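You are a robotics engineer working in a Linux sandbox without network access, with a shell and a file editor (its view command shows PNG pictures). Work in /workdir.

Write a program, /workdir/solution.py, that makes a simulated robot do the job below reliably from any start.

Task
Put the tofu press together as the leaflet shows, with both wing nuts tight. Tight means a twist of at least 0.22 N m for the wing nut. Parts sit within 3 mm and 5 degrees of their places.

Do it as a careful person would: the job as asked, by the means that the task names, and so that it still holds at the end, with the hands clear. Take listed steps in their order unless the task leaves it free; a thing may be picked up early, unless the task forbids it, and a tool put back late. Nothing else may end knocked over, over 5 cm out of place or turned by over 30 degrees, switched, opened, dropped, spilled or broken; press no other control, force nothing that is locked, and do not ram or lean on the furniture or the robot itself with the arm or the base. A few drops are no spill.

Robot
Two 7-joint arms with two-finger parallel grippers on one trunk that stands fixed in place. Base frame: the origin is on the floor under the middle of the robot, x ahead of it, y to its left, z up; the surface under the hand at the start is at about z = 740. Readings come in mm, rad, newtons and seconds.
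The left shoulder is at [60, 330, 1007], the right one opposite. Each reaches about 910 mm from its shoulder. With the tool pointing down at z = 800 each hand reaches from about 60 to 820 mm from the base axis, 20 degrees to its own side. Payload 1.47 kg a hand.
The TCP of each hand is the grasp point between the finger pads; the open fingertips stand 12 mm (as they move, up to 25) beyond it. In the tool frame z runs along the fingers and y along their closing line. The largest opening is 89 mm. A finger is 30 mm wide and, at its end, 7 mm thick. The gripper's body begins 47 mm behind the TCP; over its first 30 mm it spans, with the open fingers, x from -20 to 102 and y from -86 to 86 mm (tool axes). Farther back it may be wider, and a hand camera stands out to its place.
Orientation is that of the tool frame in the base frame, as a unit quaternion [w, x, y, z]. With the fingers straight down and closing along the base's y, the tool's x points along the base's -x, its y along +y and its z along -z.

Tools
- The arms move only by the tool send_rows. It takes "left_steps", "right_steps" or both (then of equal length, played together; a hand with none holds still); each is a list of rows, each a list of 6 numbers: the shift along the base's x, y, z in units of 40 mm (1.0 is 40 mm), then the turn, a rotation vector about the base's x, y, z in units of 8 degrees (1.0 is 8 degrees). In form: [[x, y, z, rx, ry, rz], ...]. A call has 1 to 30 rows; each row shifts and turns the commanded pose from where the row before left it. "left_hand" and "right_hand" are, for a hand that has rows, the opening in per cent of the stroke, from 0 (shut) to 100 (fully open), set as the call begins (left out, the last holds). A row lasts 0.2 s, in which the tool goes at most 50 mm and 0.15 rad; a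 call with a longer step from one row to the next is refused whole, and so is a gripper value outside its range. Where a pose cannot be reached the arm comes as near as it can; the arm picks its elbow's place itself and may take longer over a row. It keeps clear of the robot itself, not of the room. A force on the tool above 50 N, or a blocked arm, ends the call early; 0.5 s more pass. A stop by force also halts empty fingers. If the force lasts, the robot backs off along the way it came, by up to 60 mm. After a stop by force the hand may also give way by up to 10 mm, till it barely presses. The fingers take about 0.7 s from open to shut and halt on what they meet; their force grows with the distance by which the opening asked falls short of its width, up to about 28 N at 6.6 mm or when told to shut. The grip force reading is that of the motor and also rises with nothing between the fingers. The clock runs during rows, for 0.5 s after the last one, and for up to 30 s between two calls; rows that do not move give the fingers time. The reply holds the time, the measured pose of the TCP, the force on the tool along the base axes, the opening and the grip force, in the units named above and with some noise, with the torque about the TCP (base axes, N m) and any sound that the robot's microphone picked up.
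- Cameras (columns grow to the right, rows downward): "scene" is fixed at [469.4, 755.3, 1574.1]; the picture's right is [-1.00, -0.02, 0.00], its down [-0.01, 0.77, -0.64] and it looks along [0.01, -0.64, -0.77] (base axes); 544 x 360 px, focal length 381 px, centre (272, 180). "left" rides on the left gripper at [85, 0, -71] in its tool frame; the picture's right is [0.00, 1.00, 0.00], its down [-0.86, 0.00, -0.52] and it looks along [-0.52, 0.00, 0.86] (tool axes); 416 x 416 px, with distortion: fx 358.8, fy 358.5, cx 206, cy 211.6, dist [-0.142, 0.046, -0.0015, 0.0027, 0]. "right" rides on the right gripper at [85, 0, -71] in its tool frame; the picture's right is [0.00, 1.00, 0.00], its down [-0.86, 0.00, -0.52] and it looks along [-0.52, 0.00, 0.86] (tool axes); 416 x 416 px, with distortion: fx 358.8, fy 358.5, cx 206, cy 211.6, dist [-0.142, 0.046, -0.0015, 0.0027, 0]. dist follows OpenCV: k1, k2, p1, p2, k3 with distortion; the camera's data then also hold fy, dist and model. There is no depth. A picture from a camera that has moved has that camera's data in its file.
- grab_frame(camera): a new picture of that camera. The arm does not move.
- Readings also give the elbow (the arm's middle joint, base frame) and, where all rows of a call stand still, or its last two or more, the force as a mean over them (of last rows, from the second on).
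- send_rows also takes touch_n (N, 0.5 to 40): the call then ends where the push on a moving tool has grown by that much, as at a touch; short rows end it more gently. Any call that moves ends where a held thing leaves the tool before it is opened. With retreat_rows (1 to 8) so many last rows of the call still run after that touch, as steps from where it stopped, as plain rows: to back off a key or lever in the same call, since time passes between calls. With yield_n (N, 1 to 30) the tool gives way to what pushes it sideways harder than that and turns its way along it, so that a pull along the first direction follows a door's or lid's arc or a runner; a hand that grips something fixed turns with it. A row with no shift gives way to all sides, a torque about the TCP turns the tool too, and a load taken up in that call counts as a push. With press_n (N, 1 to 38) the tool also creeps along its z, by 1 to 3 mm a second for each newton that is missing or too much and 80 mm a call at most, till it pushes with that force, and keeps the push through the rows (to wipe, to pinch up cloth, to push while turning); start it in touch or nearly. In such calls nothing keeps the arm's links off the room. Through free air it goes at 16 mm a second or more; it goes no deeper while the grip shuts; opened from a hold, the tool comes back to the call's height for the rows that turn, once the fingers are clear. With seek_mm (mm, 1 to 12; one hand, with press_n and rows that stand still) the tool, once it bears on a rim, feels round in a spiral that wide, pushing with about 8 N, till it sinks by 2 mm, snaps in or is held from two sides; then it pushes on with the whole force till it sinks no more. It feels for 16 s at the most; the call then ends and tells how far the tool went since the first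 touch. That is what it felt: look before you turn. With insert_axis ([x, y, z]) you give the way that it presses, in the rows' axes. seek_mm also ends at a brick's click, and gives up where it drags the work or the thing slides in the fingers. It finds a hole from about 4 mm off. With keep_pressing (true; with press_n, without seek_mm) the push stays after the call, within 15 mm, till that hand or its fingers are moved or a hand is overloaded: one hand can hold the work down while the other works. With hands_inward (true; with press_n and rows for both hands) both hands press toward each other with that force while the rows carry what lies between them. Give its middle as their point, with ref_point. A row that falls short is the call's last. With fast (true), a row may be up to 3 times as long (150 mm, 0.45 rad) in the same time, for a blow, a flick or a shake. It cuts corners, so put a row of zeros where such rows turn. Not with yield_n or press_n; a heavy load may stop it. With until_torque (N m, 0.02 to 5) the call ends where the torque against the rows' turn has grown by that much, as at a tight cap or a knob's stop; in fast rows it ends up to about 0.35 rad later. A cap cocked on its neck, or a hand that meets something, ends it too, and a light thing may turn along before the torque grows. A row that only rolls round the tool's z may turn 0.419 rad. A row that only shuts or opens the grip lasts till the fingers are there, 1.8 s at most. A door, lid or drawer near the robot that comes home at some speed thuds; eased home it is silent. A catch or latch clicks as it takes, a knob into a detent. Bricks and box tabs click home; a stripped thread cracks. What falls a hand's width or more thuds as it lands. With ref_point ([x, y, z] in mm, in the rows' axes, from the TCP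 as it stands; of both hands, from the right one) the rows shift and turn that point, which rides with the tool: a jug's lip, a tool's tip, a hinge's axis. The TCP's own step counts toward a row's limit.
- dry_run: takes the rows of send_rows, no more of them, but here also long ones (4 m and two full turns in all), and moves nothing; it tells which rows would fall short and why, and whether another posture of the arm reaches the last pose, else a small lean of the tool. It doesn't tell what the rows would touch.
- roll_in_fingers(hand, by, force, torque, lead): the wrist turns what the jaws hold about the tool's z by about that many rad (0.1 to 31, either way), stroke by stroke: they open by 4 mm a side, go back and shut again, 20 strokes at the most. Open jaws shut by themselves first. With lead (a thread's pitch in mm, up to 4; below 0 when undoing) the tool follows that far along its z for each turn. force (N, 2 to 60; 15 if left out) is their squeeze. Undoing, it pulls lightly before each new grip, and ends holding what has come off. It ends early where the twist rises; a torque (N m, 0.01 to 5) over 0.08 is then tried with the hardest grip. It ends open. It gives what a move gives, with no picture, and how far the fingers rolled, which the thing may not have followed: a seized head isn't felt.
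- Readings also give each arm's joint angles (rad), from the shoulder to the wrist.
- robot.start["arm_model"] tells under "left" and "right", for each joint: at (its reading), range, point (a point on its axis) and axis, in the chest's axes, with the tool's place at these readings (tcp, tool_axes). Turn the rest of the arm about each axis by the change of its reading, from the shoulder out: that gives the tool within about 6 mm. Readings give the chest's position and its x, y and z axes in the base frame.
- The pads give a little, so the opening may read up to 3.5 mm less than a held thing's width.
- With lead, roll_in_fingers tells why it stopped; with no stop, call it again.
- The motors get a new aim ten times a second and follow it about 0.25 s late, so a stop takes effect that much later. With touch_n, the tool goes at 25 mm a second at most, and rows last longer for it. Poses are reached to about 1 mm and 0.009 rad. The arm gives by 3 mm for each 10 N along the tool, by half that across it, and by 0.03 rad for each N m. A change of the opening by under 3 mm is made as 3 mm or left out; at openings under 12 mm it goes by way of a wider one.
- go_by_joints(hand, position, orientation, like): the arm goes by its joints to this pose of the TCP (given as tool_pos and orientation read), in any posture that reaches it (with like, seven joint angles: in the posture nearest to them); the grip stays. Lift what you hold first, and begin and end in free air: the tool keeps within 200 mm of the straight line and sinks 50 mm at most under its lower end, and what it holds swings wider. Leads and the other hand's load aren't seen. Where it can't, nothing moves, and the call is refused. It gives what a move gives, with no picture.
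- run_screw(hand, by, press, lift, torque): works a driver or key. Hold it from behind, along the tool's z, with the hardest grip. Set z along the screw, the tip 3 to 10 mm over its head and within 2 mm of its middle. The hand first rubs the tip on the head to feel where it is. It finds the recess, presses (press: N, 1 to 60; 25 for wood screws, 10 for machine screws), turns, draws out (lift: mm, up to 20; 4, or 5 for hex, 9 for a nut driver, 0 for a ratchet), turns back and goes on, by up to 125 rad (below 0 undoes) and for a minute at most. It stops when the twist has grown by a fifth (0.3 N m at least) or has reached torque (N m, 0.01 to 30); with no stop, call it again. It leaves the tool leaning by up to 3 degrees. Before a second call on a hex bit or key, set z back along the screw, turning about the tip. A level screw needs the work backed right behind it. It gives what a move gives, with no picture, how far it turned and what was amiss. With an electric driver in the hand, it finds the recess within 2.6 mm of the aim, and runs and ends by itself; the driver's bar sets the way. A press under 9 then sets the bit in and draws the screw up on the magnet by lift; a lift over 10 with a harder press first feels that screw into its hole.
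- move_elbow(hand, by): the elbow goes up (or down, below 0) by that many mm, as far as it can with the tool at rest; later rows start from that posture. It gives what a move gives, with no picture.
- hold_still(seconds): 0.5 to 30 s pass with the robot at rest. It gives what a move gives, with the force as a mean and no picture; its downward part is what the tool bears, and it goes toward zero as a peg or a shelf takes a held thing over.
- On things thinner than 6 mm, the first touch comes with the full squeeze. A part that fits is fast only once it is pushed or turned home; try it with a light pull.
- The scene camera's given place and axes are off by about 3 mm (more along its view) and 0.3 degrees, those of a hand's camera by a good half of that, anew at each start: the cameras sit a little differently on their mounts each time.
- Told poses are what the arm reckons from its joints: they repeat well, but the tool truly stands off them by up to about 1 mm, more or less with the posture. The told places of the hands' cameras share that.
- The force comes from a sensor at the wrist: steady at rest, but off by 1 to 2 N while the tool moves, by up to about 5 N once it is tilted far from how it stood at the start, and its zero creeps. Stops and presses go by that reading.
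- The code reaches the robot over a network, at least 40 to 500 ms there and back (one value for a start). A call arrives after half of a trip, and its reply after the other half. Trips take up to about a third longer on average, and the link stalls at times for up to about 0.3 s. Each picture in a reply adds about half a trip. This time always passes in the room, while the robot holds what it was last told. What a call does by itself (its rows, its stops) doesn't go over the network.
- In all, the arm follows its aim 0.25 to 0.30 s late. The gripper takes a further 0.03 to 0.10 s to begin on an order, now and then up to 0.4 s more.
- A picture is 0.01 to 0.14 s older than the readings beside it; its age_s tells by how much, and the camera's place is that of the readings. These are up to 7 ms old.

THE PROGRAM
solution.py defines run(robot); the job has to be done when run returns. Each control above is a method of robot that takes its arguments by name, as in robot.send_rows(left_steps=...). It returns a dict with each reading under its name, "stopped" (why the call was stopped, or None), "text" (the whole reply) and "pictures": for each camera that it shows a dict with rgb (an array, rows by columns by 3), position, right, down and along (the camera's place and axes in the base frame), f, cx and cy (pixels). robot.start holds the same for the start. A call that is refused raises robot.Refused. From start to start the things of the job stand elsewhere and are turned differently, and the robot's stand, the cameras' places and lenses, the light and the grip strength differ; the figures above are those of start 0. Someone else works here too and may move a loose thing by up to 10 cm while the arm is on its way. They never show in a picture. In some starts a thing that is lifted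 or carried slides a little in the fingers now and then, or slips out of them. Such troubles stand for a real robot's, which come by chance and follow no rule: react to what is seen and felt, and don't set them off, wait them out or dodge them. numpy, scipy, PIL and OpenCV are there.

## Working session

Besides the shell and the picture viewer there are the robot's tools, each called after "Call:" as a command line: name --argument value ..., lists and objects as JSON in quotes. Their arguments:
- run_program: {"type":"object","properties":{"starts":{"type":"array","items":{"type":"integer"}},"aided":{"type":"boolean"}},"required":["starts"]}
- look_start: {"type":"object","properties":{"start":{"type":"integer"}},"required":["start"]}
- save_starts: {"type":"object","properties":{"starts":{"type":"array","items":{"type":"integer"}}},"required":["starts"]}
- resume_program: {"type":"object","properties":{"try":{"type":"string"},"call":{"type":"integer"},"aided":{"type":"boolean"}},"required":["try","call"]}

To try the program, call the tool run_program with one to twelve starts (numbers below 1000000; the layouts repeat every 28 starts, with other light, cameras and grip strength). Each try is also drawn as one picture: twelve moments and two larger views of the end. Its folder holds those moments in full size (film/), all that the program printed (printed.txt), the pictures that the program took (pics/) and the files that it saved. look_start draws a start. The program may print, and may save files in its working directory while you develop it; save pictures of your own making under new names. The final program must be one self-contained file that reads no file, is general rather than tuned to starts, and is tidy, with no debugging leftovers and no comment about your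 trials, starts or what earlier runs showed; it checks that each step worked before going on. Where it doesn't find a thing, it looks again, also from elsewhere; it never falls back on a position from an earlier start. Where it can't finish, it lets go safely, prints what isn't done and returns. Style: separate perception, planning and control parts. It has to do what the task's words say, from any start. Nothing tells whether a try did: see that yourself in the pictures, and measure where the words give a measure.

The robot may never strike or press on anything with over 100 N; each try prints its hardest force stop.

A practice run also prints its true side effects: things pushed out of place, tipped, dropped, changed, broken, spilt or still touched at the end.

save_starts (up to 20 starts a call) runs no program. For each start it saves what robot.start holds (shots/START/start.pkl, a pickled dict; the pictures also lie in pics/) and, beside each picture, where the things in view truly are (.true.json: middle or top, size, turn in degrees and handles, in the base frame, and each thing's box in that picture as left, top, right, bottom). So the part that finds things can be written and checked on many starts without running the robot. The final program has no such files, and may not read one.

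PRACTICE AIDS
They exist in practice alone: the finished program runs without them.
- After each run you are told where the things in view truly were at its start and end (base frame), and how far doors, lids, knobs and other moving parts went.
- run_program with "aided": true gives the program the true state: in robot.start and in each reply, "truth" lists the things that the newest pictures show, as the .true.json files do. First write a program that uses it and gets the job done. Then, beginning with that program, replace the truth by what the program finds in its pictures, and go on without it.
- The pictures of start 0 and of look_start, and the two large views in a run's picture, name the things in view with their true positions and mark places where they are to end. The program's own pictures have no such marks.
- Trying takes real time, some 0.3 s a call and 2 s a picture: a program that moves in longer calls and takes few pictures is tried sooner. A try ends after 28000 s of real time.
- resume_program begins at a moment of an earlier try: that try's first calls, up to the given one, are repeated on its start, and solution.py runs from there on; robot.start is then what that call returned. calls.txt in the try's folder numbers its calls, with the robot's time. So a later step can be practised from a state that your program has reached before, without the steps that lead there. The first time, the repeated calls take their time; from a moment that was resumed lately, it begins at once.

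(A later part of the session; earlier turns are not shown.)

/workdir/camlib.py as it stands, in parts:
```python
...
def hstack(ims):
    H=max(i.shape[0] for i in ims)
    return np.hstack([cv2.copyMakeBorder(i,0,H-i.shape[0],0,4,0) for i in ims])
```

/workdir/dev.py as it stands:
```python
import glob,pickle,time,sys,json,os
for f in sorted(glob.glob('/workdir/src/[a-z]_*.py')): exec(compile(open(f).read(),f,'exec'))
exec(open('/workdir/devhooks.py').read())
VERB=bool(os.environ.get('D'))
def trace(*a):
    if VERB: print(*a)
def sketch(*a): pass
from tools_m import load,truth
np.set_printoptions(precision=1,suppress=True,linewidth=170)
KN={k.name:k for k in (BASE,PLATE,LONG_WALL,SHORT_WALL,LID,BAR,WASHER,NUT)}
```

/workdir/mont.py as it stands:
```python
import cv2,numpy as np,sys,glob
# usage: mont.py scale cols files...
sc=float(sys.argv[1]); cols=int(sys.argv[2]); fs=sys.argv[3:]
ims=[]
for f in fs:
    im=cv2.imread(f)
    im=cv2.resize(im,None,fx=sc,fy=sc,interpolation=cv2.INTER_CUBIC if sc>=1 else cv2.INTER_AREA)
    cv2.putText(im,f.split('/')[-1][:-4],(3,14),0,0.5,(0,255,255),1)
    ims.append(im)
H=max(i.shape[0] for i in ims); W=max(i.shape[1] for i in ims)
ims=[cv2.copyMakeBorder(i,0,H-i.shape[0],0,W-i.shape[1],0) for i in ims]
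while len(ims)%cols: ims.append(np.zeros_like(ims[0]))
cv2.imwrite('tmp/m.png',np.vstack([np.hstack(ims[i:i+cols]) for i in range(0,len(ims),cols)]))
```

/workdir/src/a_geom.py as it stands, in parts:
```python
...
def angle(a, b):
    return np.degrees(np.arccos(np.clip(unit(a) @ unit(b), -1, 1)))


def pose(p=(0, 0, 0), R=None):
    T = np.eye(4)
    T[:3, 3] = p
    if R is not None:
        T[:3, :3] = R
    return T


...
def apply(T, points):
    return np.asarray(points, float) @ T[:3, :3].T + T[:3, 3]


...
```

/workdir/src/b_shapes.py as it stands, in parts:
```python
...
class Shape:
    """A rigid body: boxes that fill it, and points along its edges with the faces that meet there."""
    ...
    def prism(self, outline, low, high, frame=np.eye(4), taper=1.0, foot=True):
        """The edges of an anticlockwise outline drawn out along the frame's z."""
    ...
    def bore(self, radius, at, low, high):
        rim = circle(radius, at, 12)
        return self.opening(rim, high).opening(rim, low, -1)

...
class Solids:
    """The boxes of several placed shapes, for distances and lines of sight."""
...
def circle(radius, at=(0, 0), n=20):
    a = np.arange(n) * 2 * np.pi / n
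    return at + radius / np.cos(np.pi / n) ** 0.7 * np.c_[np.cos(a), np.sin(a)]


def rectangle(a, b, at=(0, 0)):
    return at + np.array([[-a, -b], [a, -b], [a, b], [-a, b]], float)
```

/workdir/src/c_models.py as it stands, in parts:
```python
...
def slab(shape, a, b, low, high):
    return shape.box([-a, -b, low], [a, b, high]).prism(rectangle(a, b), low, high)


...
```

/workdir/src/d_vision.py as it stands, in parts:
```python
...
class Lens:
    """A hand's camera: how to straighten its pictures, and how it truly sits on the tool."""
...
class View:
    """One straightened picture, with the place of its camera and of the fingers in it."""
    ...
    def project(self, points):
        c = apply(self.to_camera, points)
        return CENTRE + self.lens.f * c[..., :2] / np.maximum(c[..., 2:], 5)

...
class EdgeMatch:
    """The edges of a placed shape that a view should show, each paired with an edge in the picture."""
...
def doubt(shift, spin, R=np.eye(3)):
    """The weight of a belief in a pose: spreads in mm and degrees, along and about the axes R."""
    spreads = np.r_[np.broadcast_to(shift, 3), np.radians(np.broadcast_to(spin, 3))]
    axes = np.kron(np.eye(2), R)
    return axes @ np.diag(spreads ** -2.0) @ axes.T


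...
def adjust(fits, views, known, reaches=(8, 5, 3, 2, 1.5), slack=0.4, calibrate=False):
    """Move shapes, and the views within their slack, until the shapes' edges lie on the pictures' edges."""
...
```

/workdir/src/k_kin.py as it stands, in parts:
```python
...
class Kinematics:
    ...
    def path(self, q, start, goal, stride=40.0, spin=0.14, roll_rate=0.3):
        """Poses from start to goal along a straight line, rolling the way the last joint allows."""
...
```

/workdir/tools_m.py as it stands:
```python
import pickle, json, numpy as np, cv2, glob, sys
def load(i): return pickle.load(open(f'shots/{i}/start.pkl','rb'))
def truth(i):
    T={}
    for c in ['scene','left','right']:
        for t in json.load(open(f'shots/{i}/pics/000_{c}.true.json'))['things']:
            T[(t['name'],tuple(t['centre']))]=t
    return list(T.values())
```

View /workdir/tmp/m.png

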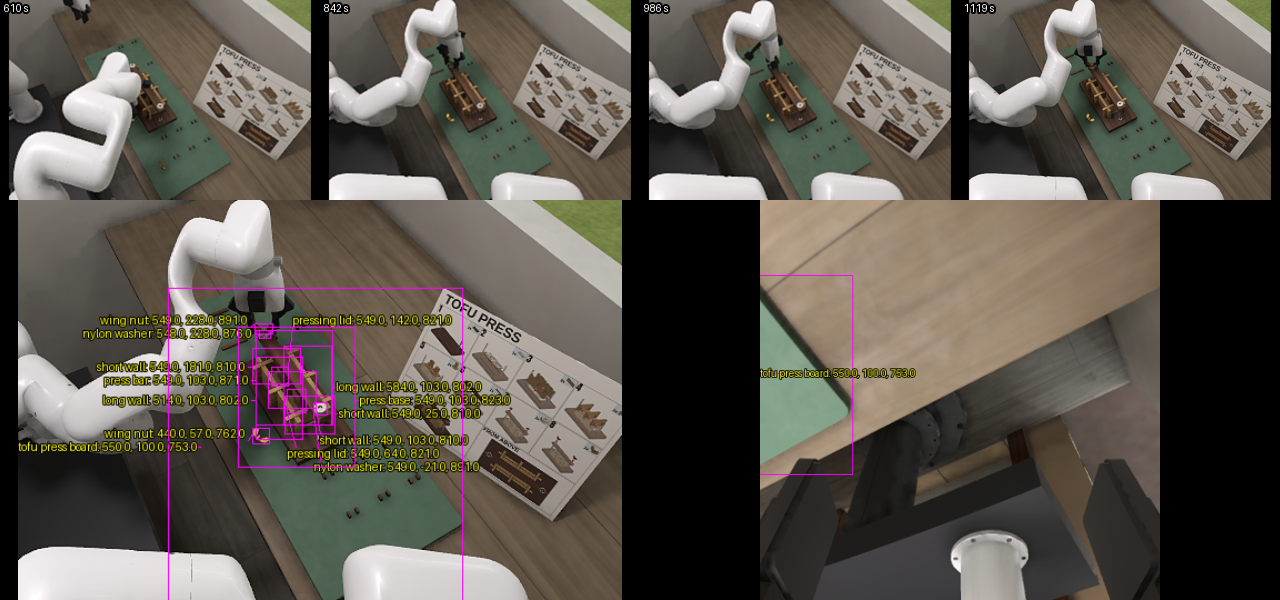

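```bash
cd /workdir
ls runs/010_start12/*.jpg | tr '\n' ' '; cd runs/010_start12; python ../../mont.py 0.7 2 k0149_confirm.jpg k0159_align.jpg k0167_seated.jpg k0058_align.jpg 2>/dev/null; cd ../..; python mont.py 0.7 2 runs/010_start12/{k0149_confirm,k0159_align,k0167_seated,k0058_align}.jpg
```

```text
runs/010_start12/k0032_confirm.jpg runs/010_start12/k0039_align.jpg runs/010_start12/k0041_align.jpg runs/010_start12/k0048_seated.jpg runs/010_start12/k0050_confirm.jpg runs/010_start12/k0056_align.jpg runs/010_start12/k0058_align.jpg runs/010_start12/k0069_seated.jpg runs/010_start12/k0071_confirm.jpg runs/010_start12/k0077_align.jpg runs/010_start12/k0079_align.jpg runs/010_start12/k0086_seated.jpg runs/010_start12/k0089_confirm.jpg runs/010_start12/k0097_align.jpg runs/010_start12/k0099_align.jpg runs/010_start12/k0108_seated.jpg runs/010_start12/k0110_confirm.jpg runs/010_start12/k0116_align.jpg runs/010_start12/k0118_align.jpg runs/010_start12/k0124_seated.jpg runs/010_start12/k0126_confirm.jpg runs/010_start12/k0133_align.jpg runs/010_start12/k0135_align.jpg runs/010_start12/k0145_seated.jpg runs/010_start12/k0149_confirm.jpg runs/010_start12/k0156_align.jpg runs/010_start12/k0159_align.jpg runs/010_start12/k0167_seated.jpg runs/010_start12/k0170_confirm.jpg runs/010_start12/k0176_align.jpg runs/010_start12/k0179_align.jpg runs/010_start12/k0184_seated.jpg runs/010_start12/k0187_confirm.jpg runs/010_start12/k0193_align.jpg runs/010_start12/k0195_align.jpg runs/010_start12/k0205_seated.jpg runs/010_start12/k0211_inspect.jpg runs/010_start12/k0218_inspect.jpg runs/010_start12/k0220_confirm.jpg runs/010_start12/k0226_align.jpg runs/010_start12/k0229_align.jpg runs/010_start12/k0235_seated.jpg runs/010_start12/k0237_confirm.jpg runs/010_start12/k0243_align.jpg runs/010_start12/k0246_align.jpg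 runs/010_start12/k0256_seated.jpg runs/010_start12/k0263_inspect.jpg runs/010_start12/k0270_inspect.jpg runs/010_start12/k0272_confirm.jpg runs/010_start12/k0280_align.jpg runs/010_start12/k0283_align.jpg 
```

View /workdir/tmp/m.png

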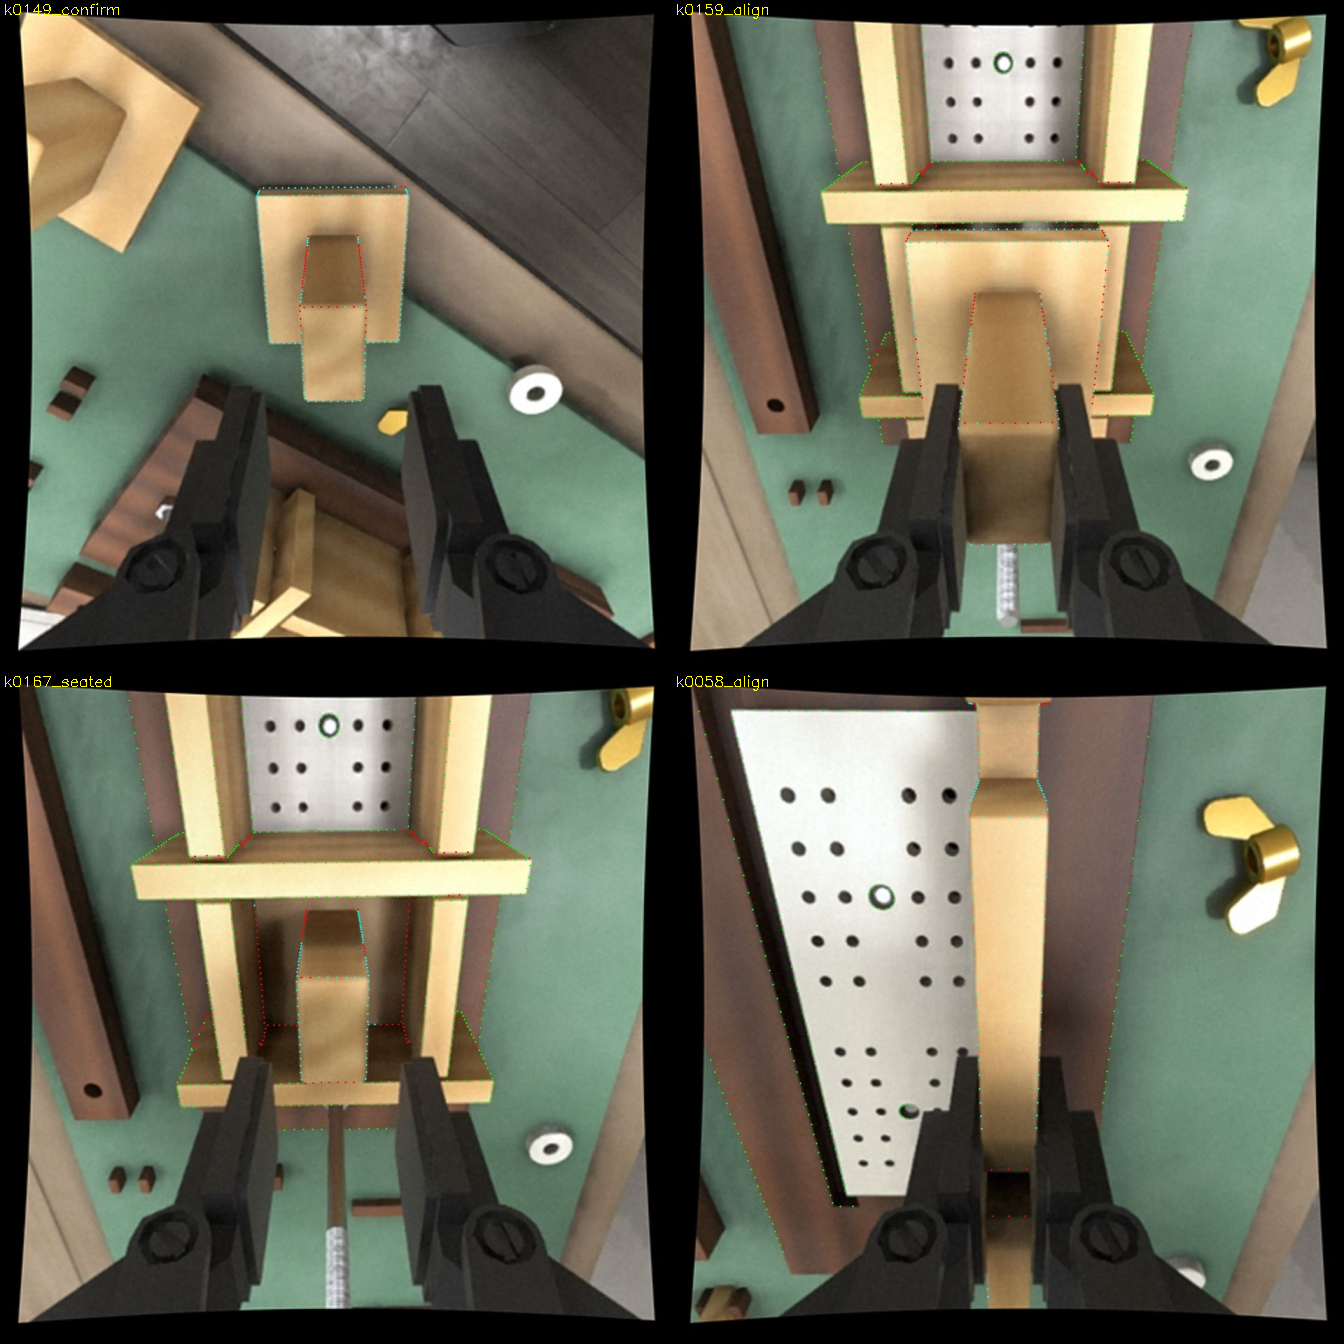

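```bash
cd /workdir && cat > rec.py <<'EOF'
from dev import *
def stream(f):
    out=[]
    if not os.path.exists(f): return out
    with open(f,'rb') as h:
        while True:
            try: out.append(pickle.load(h))
            except EOFError: return out
def tool_of(r,side):
    w,x,y,z=r[side+'_orientation']; return pose(r[side+'_tool_pos'],Rotation.from_quat([x,y,z,w]).as_matrix())
class Rec:
    def __init__(s,run):
        s.dir=glob.glob(f'runs/{run}')[0]; s.pics={r[0]:r for r in stream(s.dir+'/pictures.pkl')}; s.fits={r[0]:r for r in stream(s.dir+'/fits.pkl')}; s.L={}
        s.err={}
        for n,r in s.fits.items():
            if n in s.pics: s.err[s.pics[n][1]]=r[2][-1]
        for n in sorted(s.pics)[:13]: s.view(n)
    def view(s,n):
        _,side,p,r,_=s.pics[n]; p=dict(p); p['rgb']=cv2.imdecode(p['rgb'],1); T=tool_of(r,side)
        if side not in s.L: s.L[side]=Lens(p,T); s.L[side].error=s.err.get(side,np.zeros(6))
        return View(s.L[side],p,T,r[side+'_gripper_width'])
    def placed(s,n): return [(KN[k].shape,T) for k,T in s.fits[n][3]]
EOF
cat > t_lid.py <<'EOF'
from rec import *
R=Rec('010_start12')
def lid(a,b,A=33,B=29,t=-25):
    shape = slab(Shape("light", 2.5), A, B, -37, t).box([-a, -b, t], [a, b, 37])
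    return shape.prism(rectangle(a, b), t, 37, foot=False)
V={n:R.view(n) for n in (149,156,159,170,176,179,167,184)}
for a,b in [(17.4,9.7),(17.5,10),(18,10),(18.3,10),(18.6,10),(18,9.8)]:
    out=[]
    for n,v in V.items():
        P=R.placed(n); T=P[0][1]
        F=adjust([Fit(lid(a,b),T,doubt(2,2))],[v],P[1:],(4,3,2,1.5),0.01)
        out.append('%.2f z%.1f t%.1f'%(F.quality,F.pose[2,3]-T[2,3],angle(F.pose[:3,2],Z)))
    print(a,b,' | '.join(out))
EOF
python t_lid.py
```

```text
17.4 9.7 0.70 z1.5 t1.2 | 0.65 z0.1 t2.3 | 0.59 z0.2 t0.2 | 0.76 z1.3 t1.2 | 0.67 z0.1 t1.7 | 0.59 z-0.1 t0.1 | 0.48 z0.1 t0.8 | 0.52 z0.5 t0.8
17.5 10 0.66 z1.3 t1.1 | 0.56 z1.4 t2.6 | 0.49 z1.2 t0.5 | 0.70 z1.2 t1.1 | 0.61 z0.3 t1.6 | 0.53 z0.0 t0.4 | 0.41 z-0.2 t1.7 | 0.41 z0.1 t1.0
18 10 0.64 z0.7 t0.5 | 0.55 z1.2 t2.1 | 0.46 z1.2 t0.3 | 0.69 z0.5 t0.5 | 0.55 z0.6 t1.7 | 0.47 z0.8 t0.4 | 0.40 z-0.5 t0.7 | 0.41 z-0.7 t0.6
18.3 10 0.61 z0.9 t0.3 | 0.54 z1.0 t1.8 | 0.45 z1.1 t0.5 | 0.66 z0.7 t0.3 | 0.54 z0.5 t1.5 | 0.46 z0.7 t0.5 | 0.39 z-0.5 t0.6 | 0.39 z-0.5 t0.5
18.6 10 0.60 z1.1 t0.2 | 0.53 z0.9 t1.5 | 0.44 z1.2 t0.7 | 0.65 z0.9 t0.1 | 0.53 z0.5 t1.3 | 0.45 z0.7 t0.7 | 0.38 z-0.4 t0.4 | 0.38 z-0.5 t0.3
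18 9.8 0.67 z0.5 t0.4 | 0.58 z1.0 t2.1 | 0.50 z0.9 t0.2 | 0.74 z0.3 t0.5 | 0.59 z0.5 t1.3 | 0.49 z0.8 t0.2 | 0.45 z-0.1 t0.6 | 0.48 z-0.3 t0.5
```

```bash
cd /workdir && cat > t_zoom.py <<'EOF'
from rec import *
def zoom(v,placed,centre,half=80,sc=4,k=0):
    im=cv2.resize(v.image[...,::-1].astype(np.uint8),None,fx=sc,fy=sc,interpolation=cv2.INTER_CUBIC)
    for i,(sh,T) in enumerate(placed[:k+1]):
        m=EdgeMatch(sh,T,v,Solids(placed[:i]+placed[i+1:]),1.5)
        for u,s in zip(v.project(apply(T,m.local)),m.support): cv2.circle(im,tuple(((u+.5)*sc-.5).round().astype(int)),1,(255,0,0) if s>.5 else (0,0,255),-1)
    im=cv2.copyMakeBorder(im,*[half*sc]*4,0); c=np.clip(v.project(centre),0,479).astype(int)*sc
    return im[c[1]:c[1]+2*half*sc,c[0]:c[0]+2*half*sc]
if __name__=='__main__':
    R=Rec(sys.argv[1]); half=int(sys.argv[2]); ims=[]
    for n in map(int,sys.argv[3:]):
        P=R.placed(n); ims.append(zoom(R.view(n),P,P[0][1][:3,3],half,max(1,320//half)))
    cv2.imwrite('tmp/m.png',np.hstack(ims))
EOF
python t_zoom.py 010_start12 105 149 179
```

```text
(no output)
```

View /workdir/tmp/m.png

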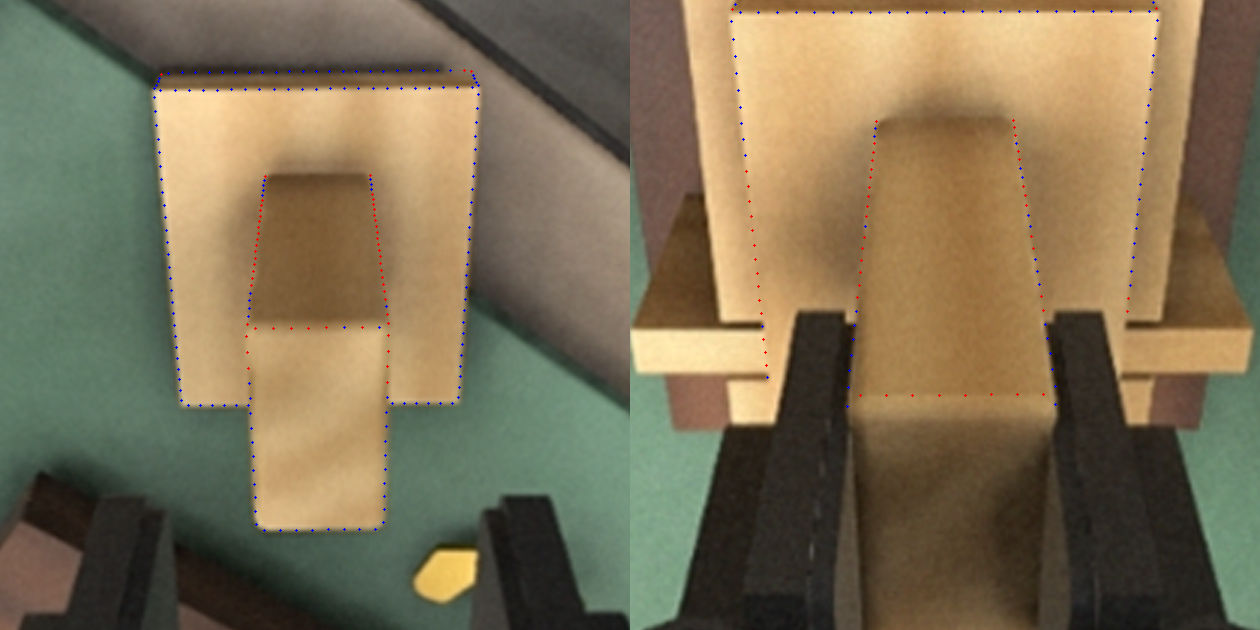

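```bash
cd /workdir && cat > t_lid.py <<'EOF'
from rec import *
R=Rec('010_start12')
def lid(a,b,h):
    shape = slab(Shape("light", 2.5), 33, 29, -37, -25).box([-a, -b, -25], [a, b, h]); n=len(shape.edge)
    shape.prism(rectangle(a, b), -25, h, foot=False); shape.smooth[n:]=True
    return shape
V={n:R.view(n) for n in (149,156,159,170,176,179,167,184)}
for a,b,h in [(17.4,9.7,37),(17.4,9.7,36.4),(17.6,9.5,36.6),(17.8,9.6,36.8),(17.4,9.4,36.6),(18,9.5,37)]:
    out=[]
    for n,v in V.items():
        P=R.placed(n); T=P[0][1]
        F=adjust([Fit(lid(a,b,h),T,doubt(2,2))],[v],P[1:],(4,3,2,1.5),0.01)
        out.append('%.2f z%.1f t%.1f'%(F.quality,F.pose[2,3]-T[2,3],angle(F.pose[:3,2],Z)))
    print(a,b,h,' | '.join(out))
EOF
python t_lid.py
```

```text
17.4 9.7 37 0.71 z0.6 t0.6 | 0.67 z0.3 t2.7 | 0.61 z0.5 t0.8 | 0.77 z0.2 t0.4 | 0.67 z-0.1 t1.3 | 0.60 z0.1 t0.4 | 0.48 z0.3 t0.3 | 0.53 z-0.2 t0.4
17.4 9.7 36.4 0.69 z0.8 t0.3 | 0.67 z0.6 t1.9 | 0.60 z1.1 t0.4 | 0.76 z0.6 t0.1 | 0.67 z0.5 t1.1 | 0.59 z0.6 t0.2 | 0.48 z0.3 t0.3 | 0.53 z0.0 t0.1
17.6 9.5 36.6 0.68 z0.5 t0.6 | 0.67 z0.9 t3.3 | 0.60 z0.9 t1.1 | 0.74 z0.3 t0.4 | 0.67 z0.9 t2.5 | 0.60 z0.8 t1.1 | 0.43 z0.3 t0.5 | 0.48 z-0.0 t0.4
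17.8 9.6 36.8 0.70 z1.1 t1.2 | 0.66 z0.2 t2.9 | 0.61 z0.4 t1.0 | 0.76 z0.1 t0.6 | 0.68 z0.1 t1.9 | 0.59 z0.1 t0.7 | 0.45 z0.2 t0.2 | 0.50 z-0.3 t0.6
17.4 9.4 36.6 0.66 z0.6 t0.5 | 0.65 z1.3 t3.7 | 0.58 z1.3 t1.5 | 0.71 z0.5 t0.4 | 0.66 z1.3 t3.1 | 0.60 z1.3 t1.6 | 0.39 z0.2 t0.7 | 0.44 z0.2 t0.4
18 9.5 37 0.68 z1.2 t1.8 | 0.64 z0.0 t3.4 | 0.58 z0.0 t1.2 | 0.76 z0.3 t1.3 | 0.66 z0.1 t2.7 | 0.59 z-0.1 t1.3 | 0.43 z0.1 t0.4 | 0.48 z-0.5 t0.9
```

```bash
cd /workdir && cat > t_lid.py <<'EOF'
from rec import *
R=Rec('010_start12')
def lid(a,b,h,t,A=33,B=29):
    shape = slab(Shape("light", 2.5), A, B, -37, t).box([-a, -b, t], [a, b, h]); n=len(shape.edge)
    shape.prism(rectangle(a, b), t, h, foot=False); shape.smooth[n:]=True
    return shape
V={n:R.view(n) for n in (149,156,159,170,176,179,167,184)}
for args in [(17.5,9.8,36.7,-25),(17.5,9.8,36.7,-24),(17.5,9.8,36.7,-23),(17.5,9.9,36.7,-25,33.2,29.2),(17.5,9.9,36.7,-25,33.4,29.4),(17.5,9.9,36.7,-24,33.1,29.1)]:
    out=[]
    for n,v in V.items():
        P=R.placed(n); T=P[0][1]
        F=adjust([Fit(lid(*args),T,doubt(2,2))],[v],P[1:],(4,3,2,1.5),0.01)
        out.append('%.2f z%.1f t%.1f'%(F.quality,F.pose[2,3]-T[2,3],angle(F.pose[:3,2],Z)))
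    print(args,' | '.join(out))
EOF
python t_lid.py
```

```text
(17.5, 9.8, 36.7, -25) 0.70 z0.6 t0.4 | 0.66 z0.1 t1.8 | 0.58 z0.7 t0.6 | 0.77 z0.4 t0.3 | 0.65 z-0.1 t0.9 | 0.58 z0.1 t0.2 | 0.48 z0.1 t0.4 | 0.51 z-0.3 t0.3
(17.5, 9.8, 36.7, -24) 0.65 z0.4 t0.3 | 0.62 z-0.0 t1.0 | 0.49 z0.2 t1.1 | 0.72 z0.2 t0.2 | 0.61 z-0.1 t0.8 | 0.50 z0.1 t0.9 | 0.47 z0.0 t0.8 | 0.51 z-0.4 t0.2
(17.5, 9.8, 36.7, -23) 0.63 z0.2 t0.9 | 0.53 z0.2 t1.0 | 0.39 z0.7 t0.2 | 0.68 z-0.1 t0.8 | 0.52 z0.1 t0.8 | 0.43 z0.2 t1.5 | 0.47 z-0.0 t1.1 | 0.50 z-0.4 t0.7
(17.5, 9.9, 36.7, -25, 33.2, 29.2) 0.69 z0.0 t0.2 | 0.65 z-0.4 t1.3 | 0.56 z0.2 t0.1 | 0.76 z-0.2 t0.1 | 0.63 z-0.3 t0.9 | 0.56 z-0.2 t0.4 | 0.47 z-0.2 t0.5 | 0.48 z-0.5 t0.2
(17.5, 9.9, 36.7, -25, 33.4, 29.4) 0.68 z-0.7 t0.3 | 0.65 z-0.2 t1.9 | 0.55 z0.2 t0.4 | 0.75 z-1.1 t0.2 | 0.61 z-0.5 t0.9 | 0.55 z-0.3 t0.1 | 0.46 z-0.2 t0.6 | 0.48 z-0.6 t0.2
(17.5, 9.9, 36.7, -24, 33.1, 29.1) 0.64 z0.1 t0.4 | 0.60 z-0.2 t0.8 | 0.46 z-0.0 t1.3 | 0.71 z-0.1 t0.4 | 0.58 z-0.4 t1.1 | 0.45 z0.2 t0.5 | 0.46 z-0.2 t0.8 | 0.48 z-0.5 t0.3
```

```bash
cd /workdir && cat > t_lid.py <<'EOF'
from rec import *
R=Rec('010_start12')
def w(r,h,b): return Shape("white", 2).rod(12.4, -4, 4).prism(circle(r, n=32), -h, h).bore(b, (0, 0), -h, h)
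V={n:R.view(n) for n in (220,226,229,235,237,243,246,256)}
for args in [(12.4,4,4.5),(12.25,4,4.5),(12.1,4,4.5),(12.25,3.8,4.5),(12.25,4,4.2),(12.25,4,4.7)]:
    out=[]
    for n,v in V.items():
        P=R.placed(n); T=P[0][1]
        F=adjust([Fit(w(*args),T,doubt(3,3))],[v],P[1:],(4,3,2,1.5),0.01)
        out.append('%.2f z%.1f t%.1f'%(F.quality,F.pose[2,3]-T[2,3],angle(F.pose[:3,2],Z)))
    print(args,' | '.join(out))
EOF
python t_lid.py; python t_zoom.py 010_start12 50 229 235 283
```

```text
(12.4, 4, 4.5) 0.73 z0.1 t0.7 | 0.44 z-0.3 t2.2 | 0.45 z-0.2 t0.5 | 0.68 z1.0 t1.1 | 0.77 z0.4 t0.6 | 0.50 z-0.9 t2.6 | 0.47 z-0.4 t1.5 | 0.67 z0.9 t1.5
(12.25, 4, 4.5) 0.74 z0.8 t1.2 | 0.45 z0.0 t1.7 | 0.45 z0.3 t0.2 | 0.67 z1.5 t1.8 | 0.77 z1.1 t1.2 | 0.50 z-0.5 t2.4 | 0.47 z0.1 t1.2 | 0.65 z1.2 t2.5
(12.1, 4, 4.5) 0.74 z1.5 t1.7 | 0.45 z0.5 t1.3 | 0.45 z0.8 t0.3 | 0.64 z1.6 t2.7 | 0.77 z1.6 t2.0 | 0.50 z0.1 t2.1 | 0.45 z0.5 t0.8 | 0.61 z1.4 t3.3
(12.25, 3.8, 4.5) 0.76 z1.0 t1.2 | 0.45 z0.1 t0.3 | 0.46 z0.4 t1.6 | 0.70 z1.6 t1.9 | 0.80 z1.2 t1.3 | 0.50 z-0.2 t1.1 | 0.46 z0.1 t0.7 | 0.67 z1.4 t2.4
(12.25, 4, 4.2) 0.71 z1.0 t1.2 | 0.46 z0.1 t1.8 | 0.47 z0.3 t0.2 | 0.65 z1.6 t1.7 | 0.76 z1.6 t1.2 | 0.50 z-0.4 t2.4 | 0.48 z0.0 t1.1 | 0.64 z1.2 t2.5
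(12.25, 4, 4.7) 0.74 z0.6 t1.4 | 0.44 z0.1 t1.7 | 0.44 z0.4 t0.2 | 0.68 z1.7 t1.6 | 0.75 z0.9 t1.4 | 0.49 z-0.3 t2.3 | 0.45 z0.1 t1.2 | 0.67 z1.3 t2.3
```

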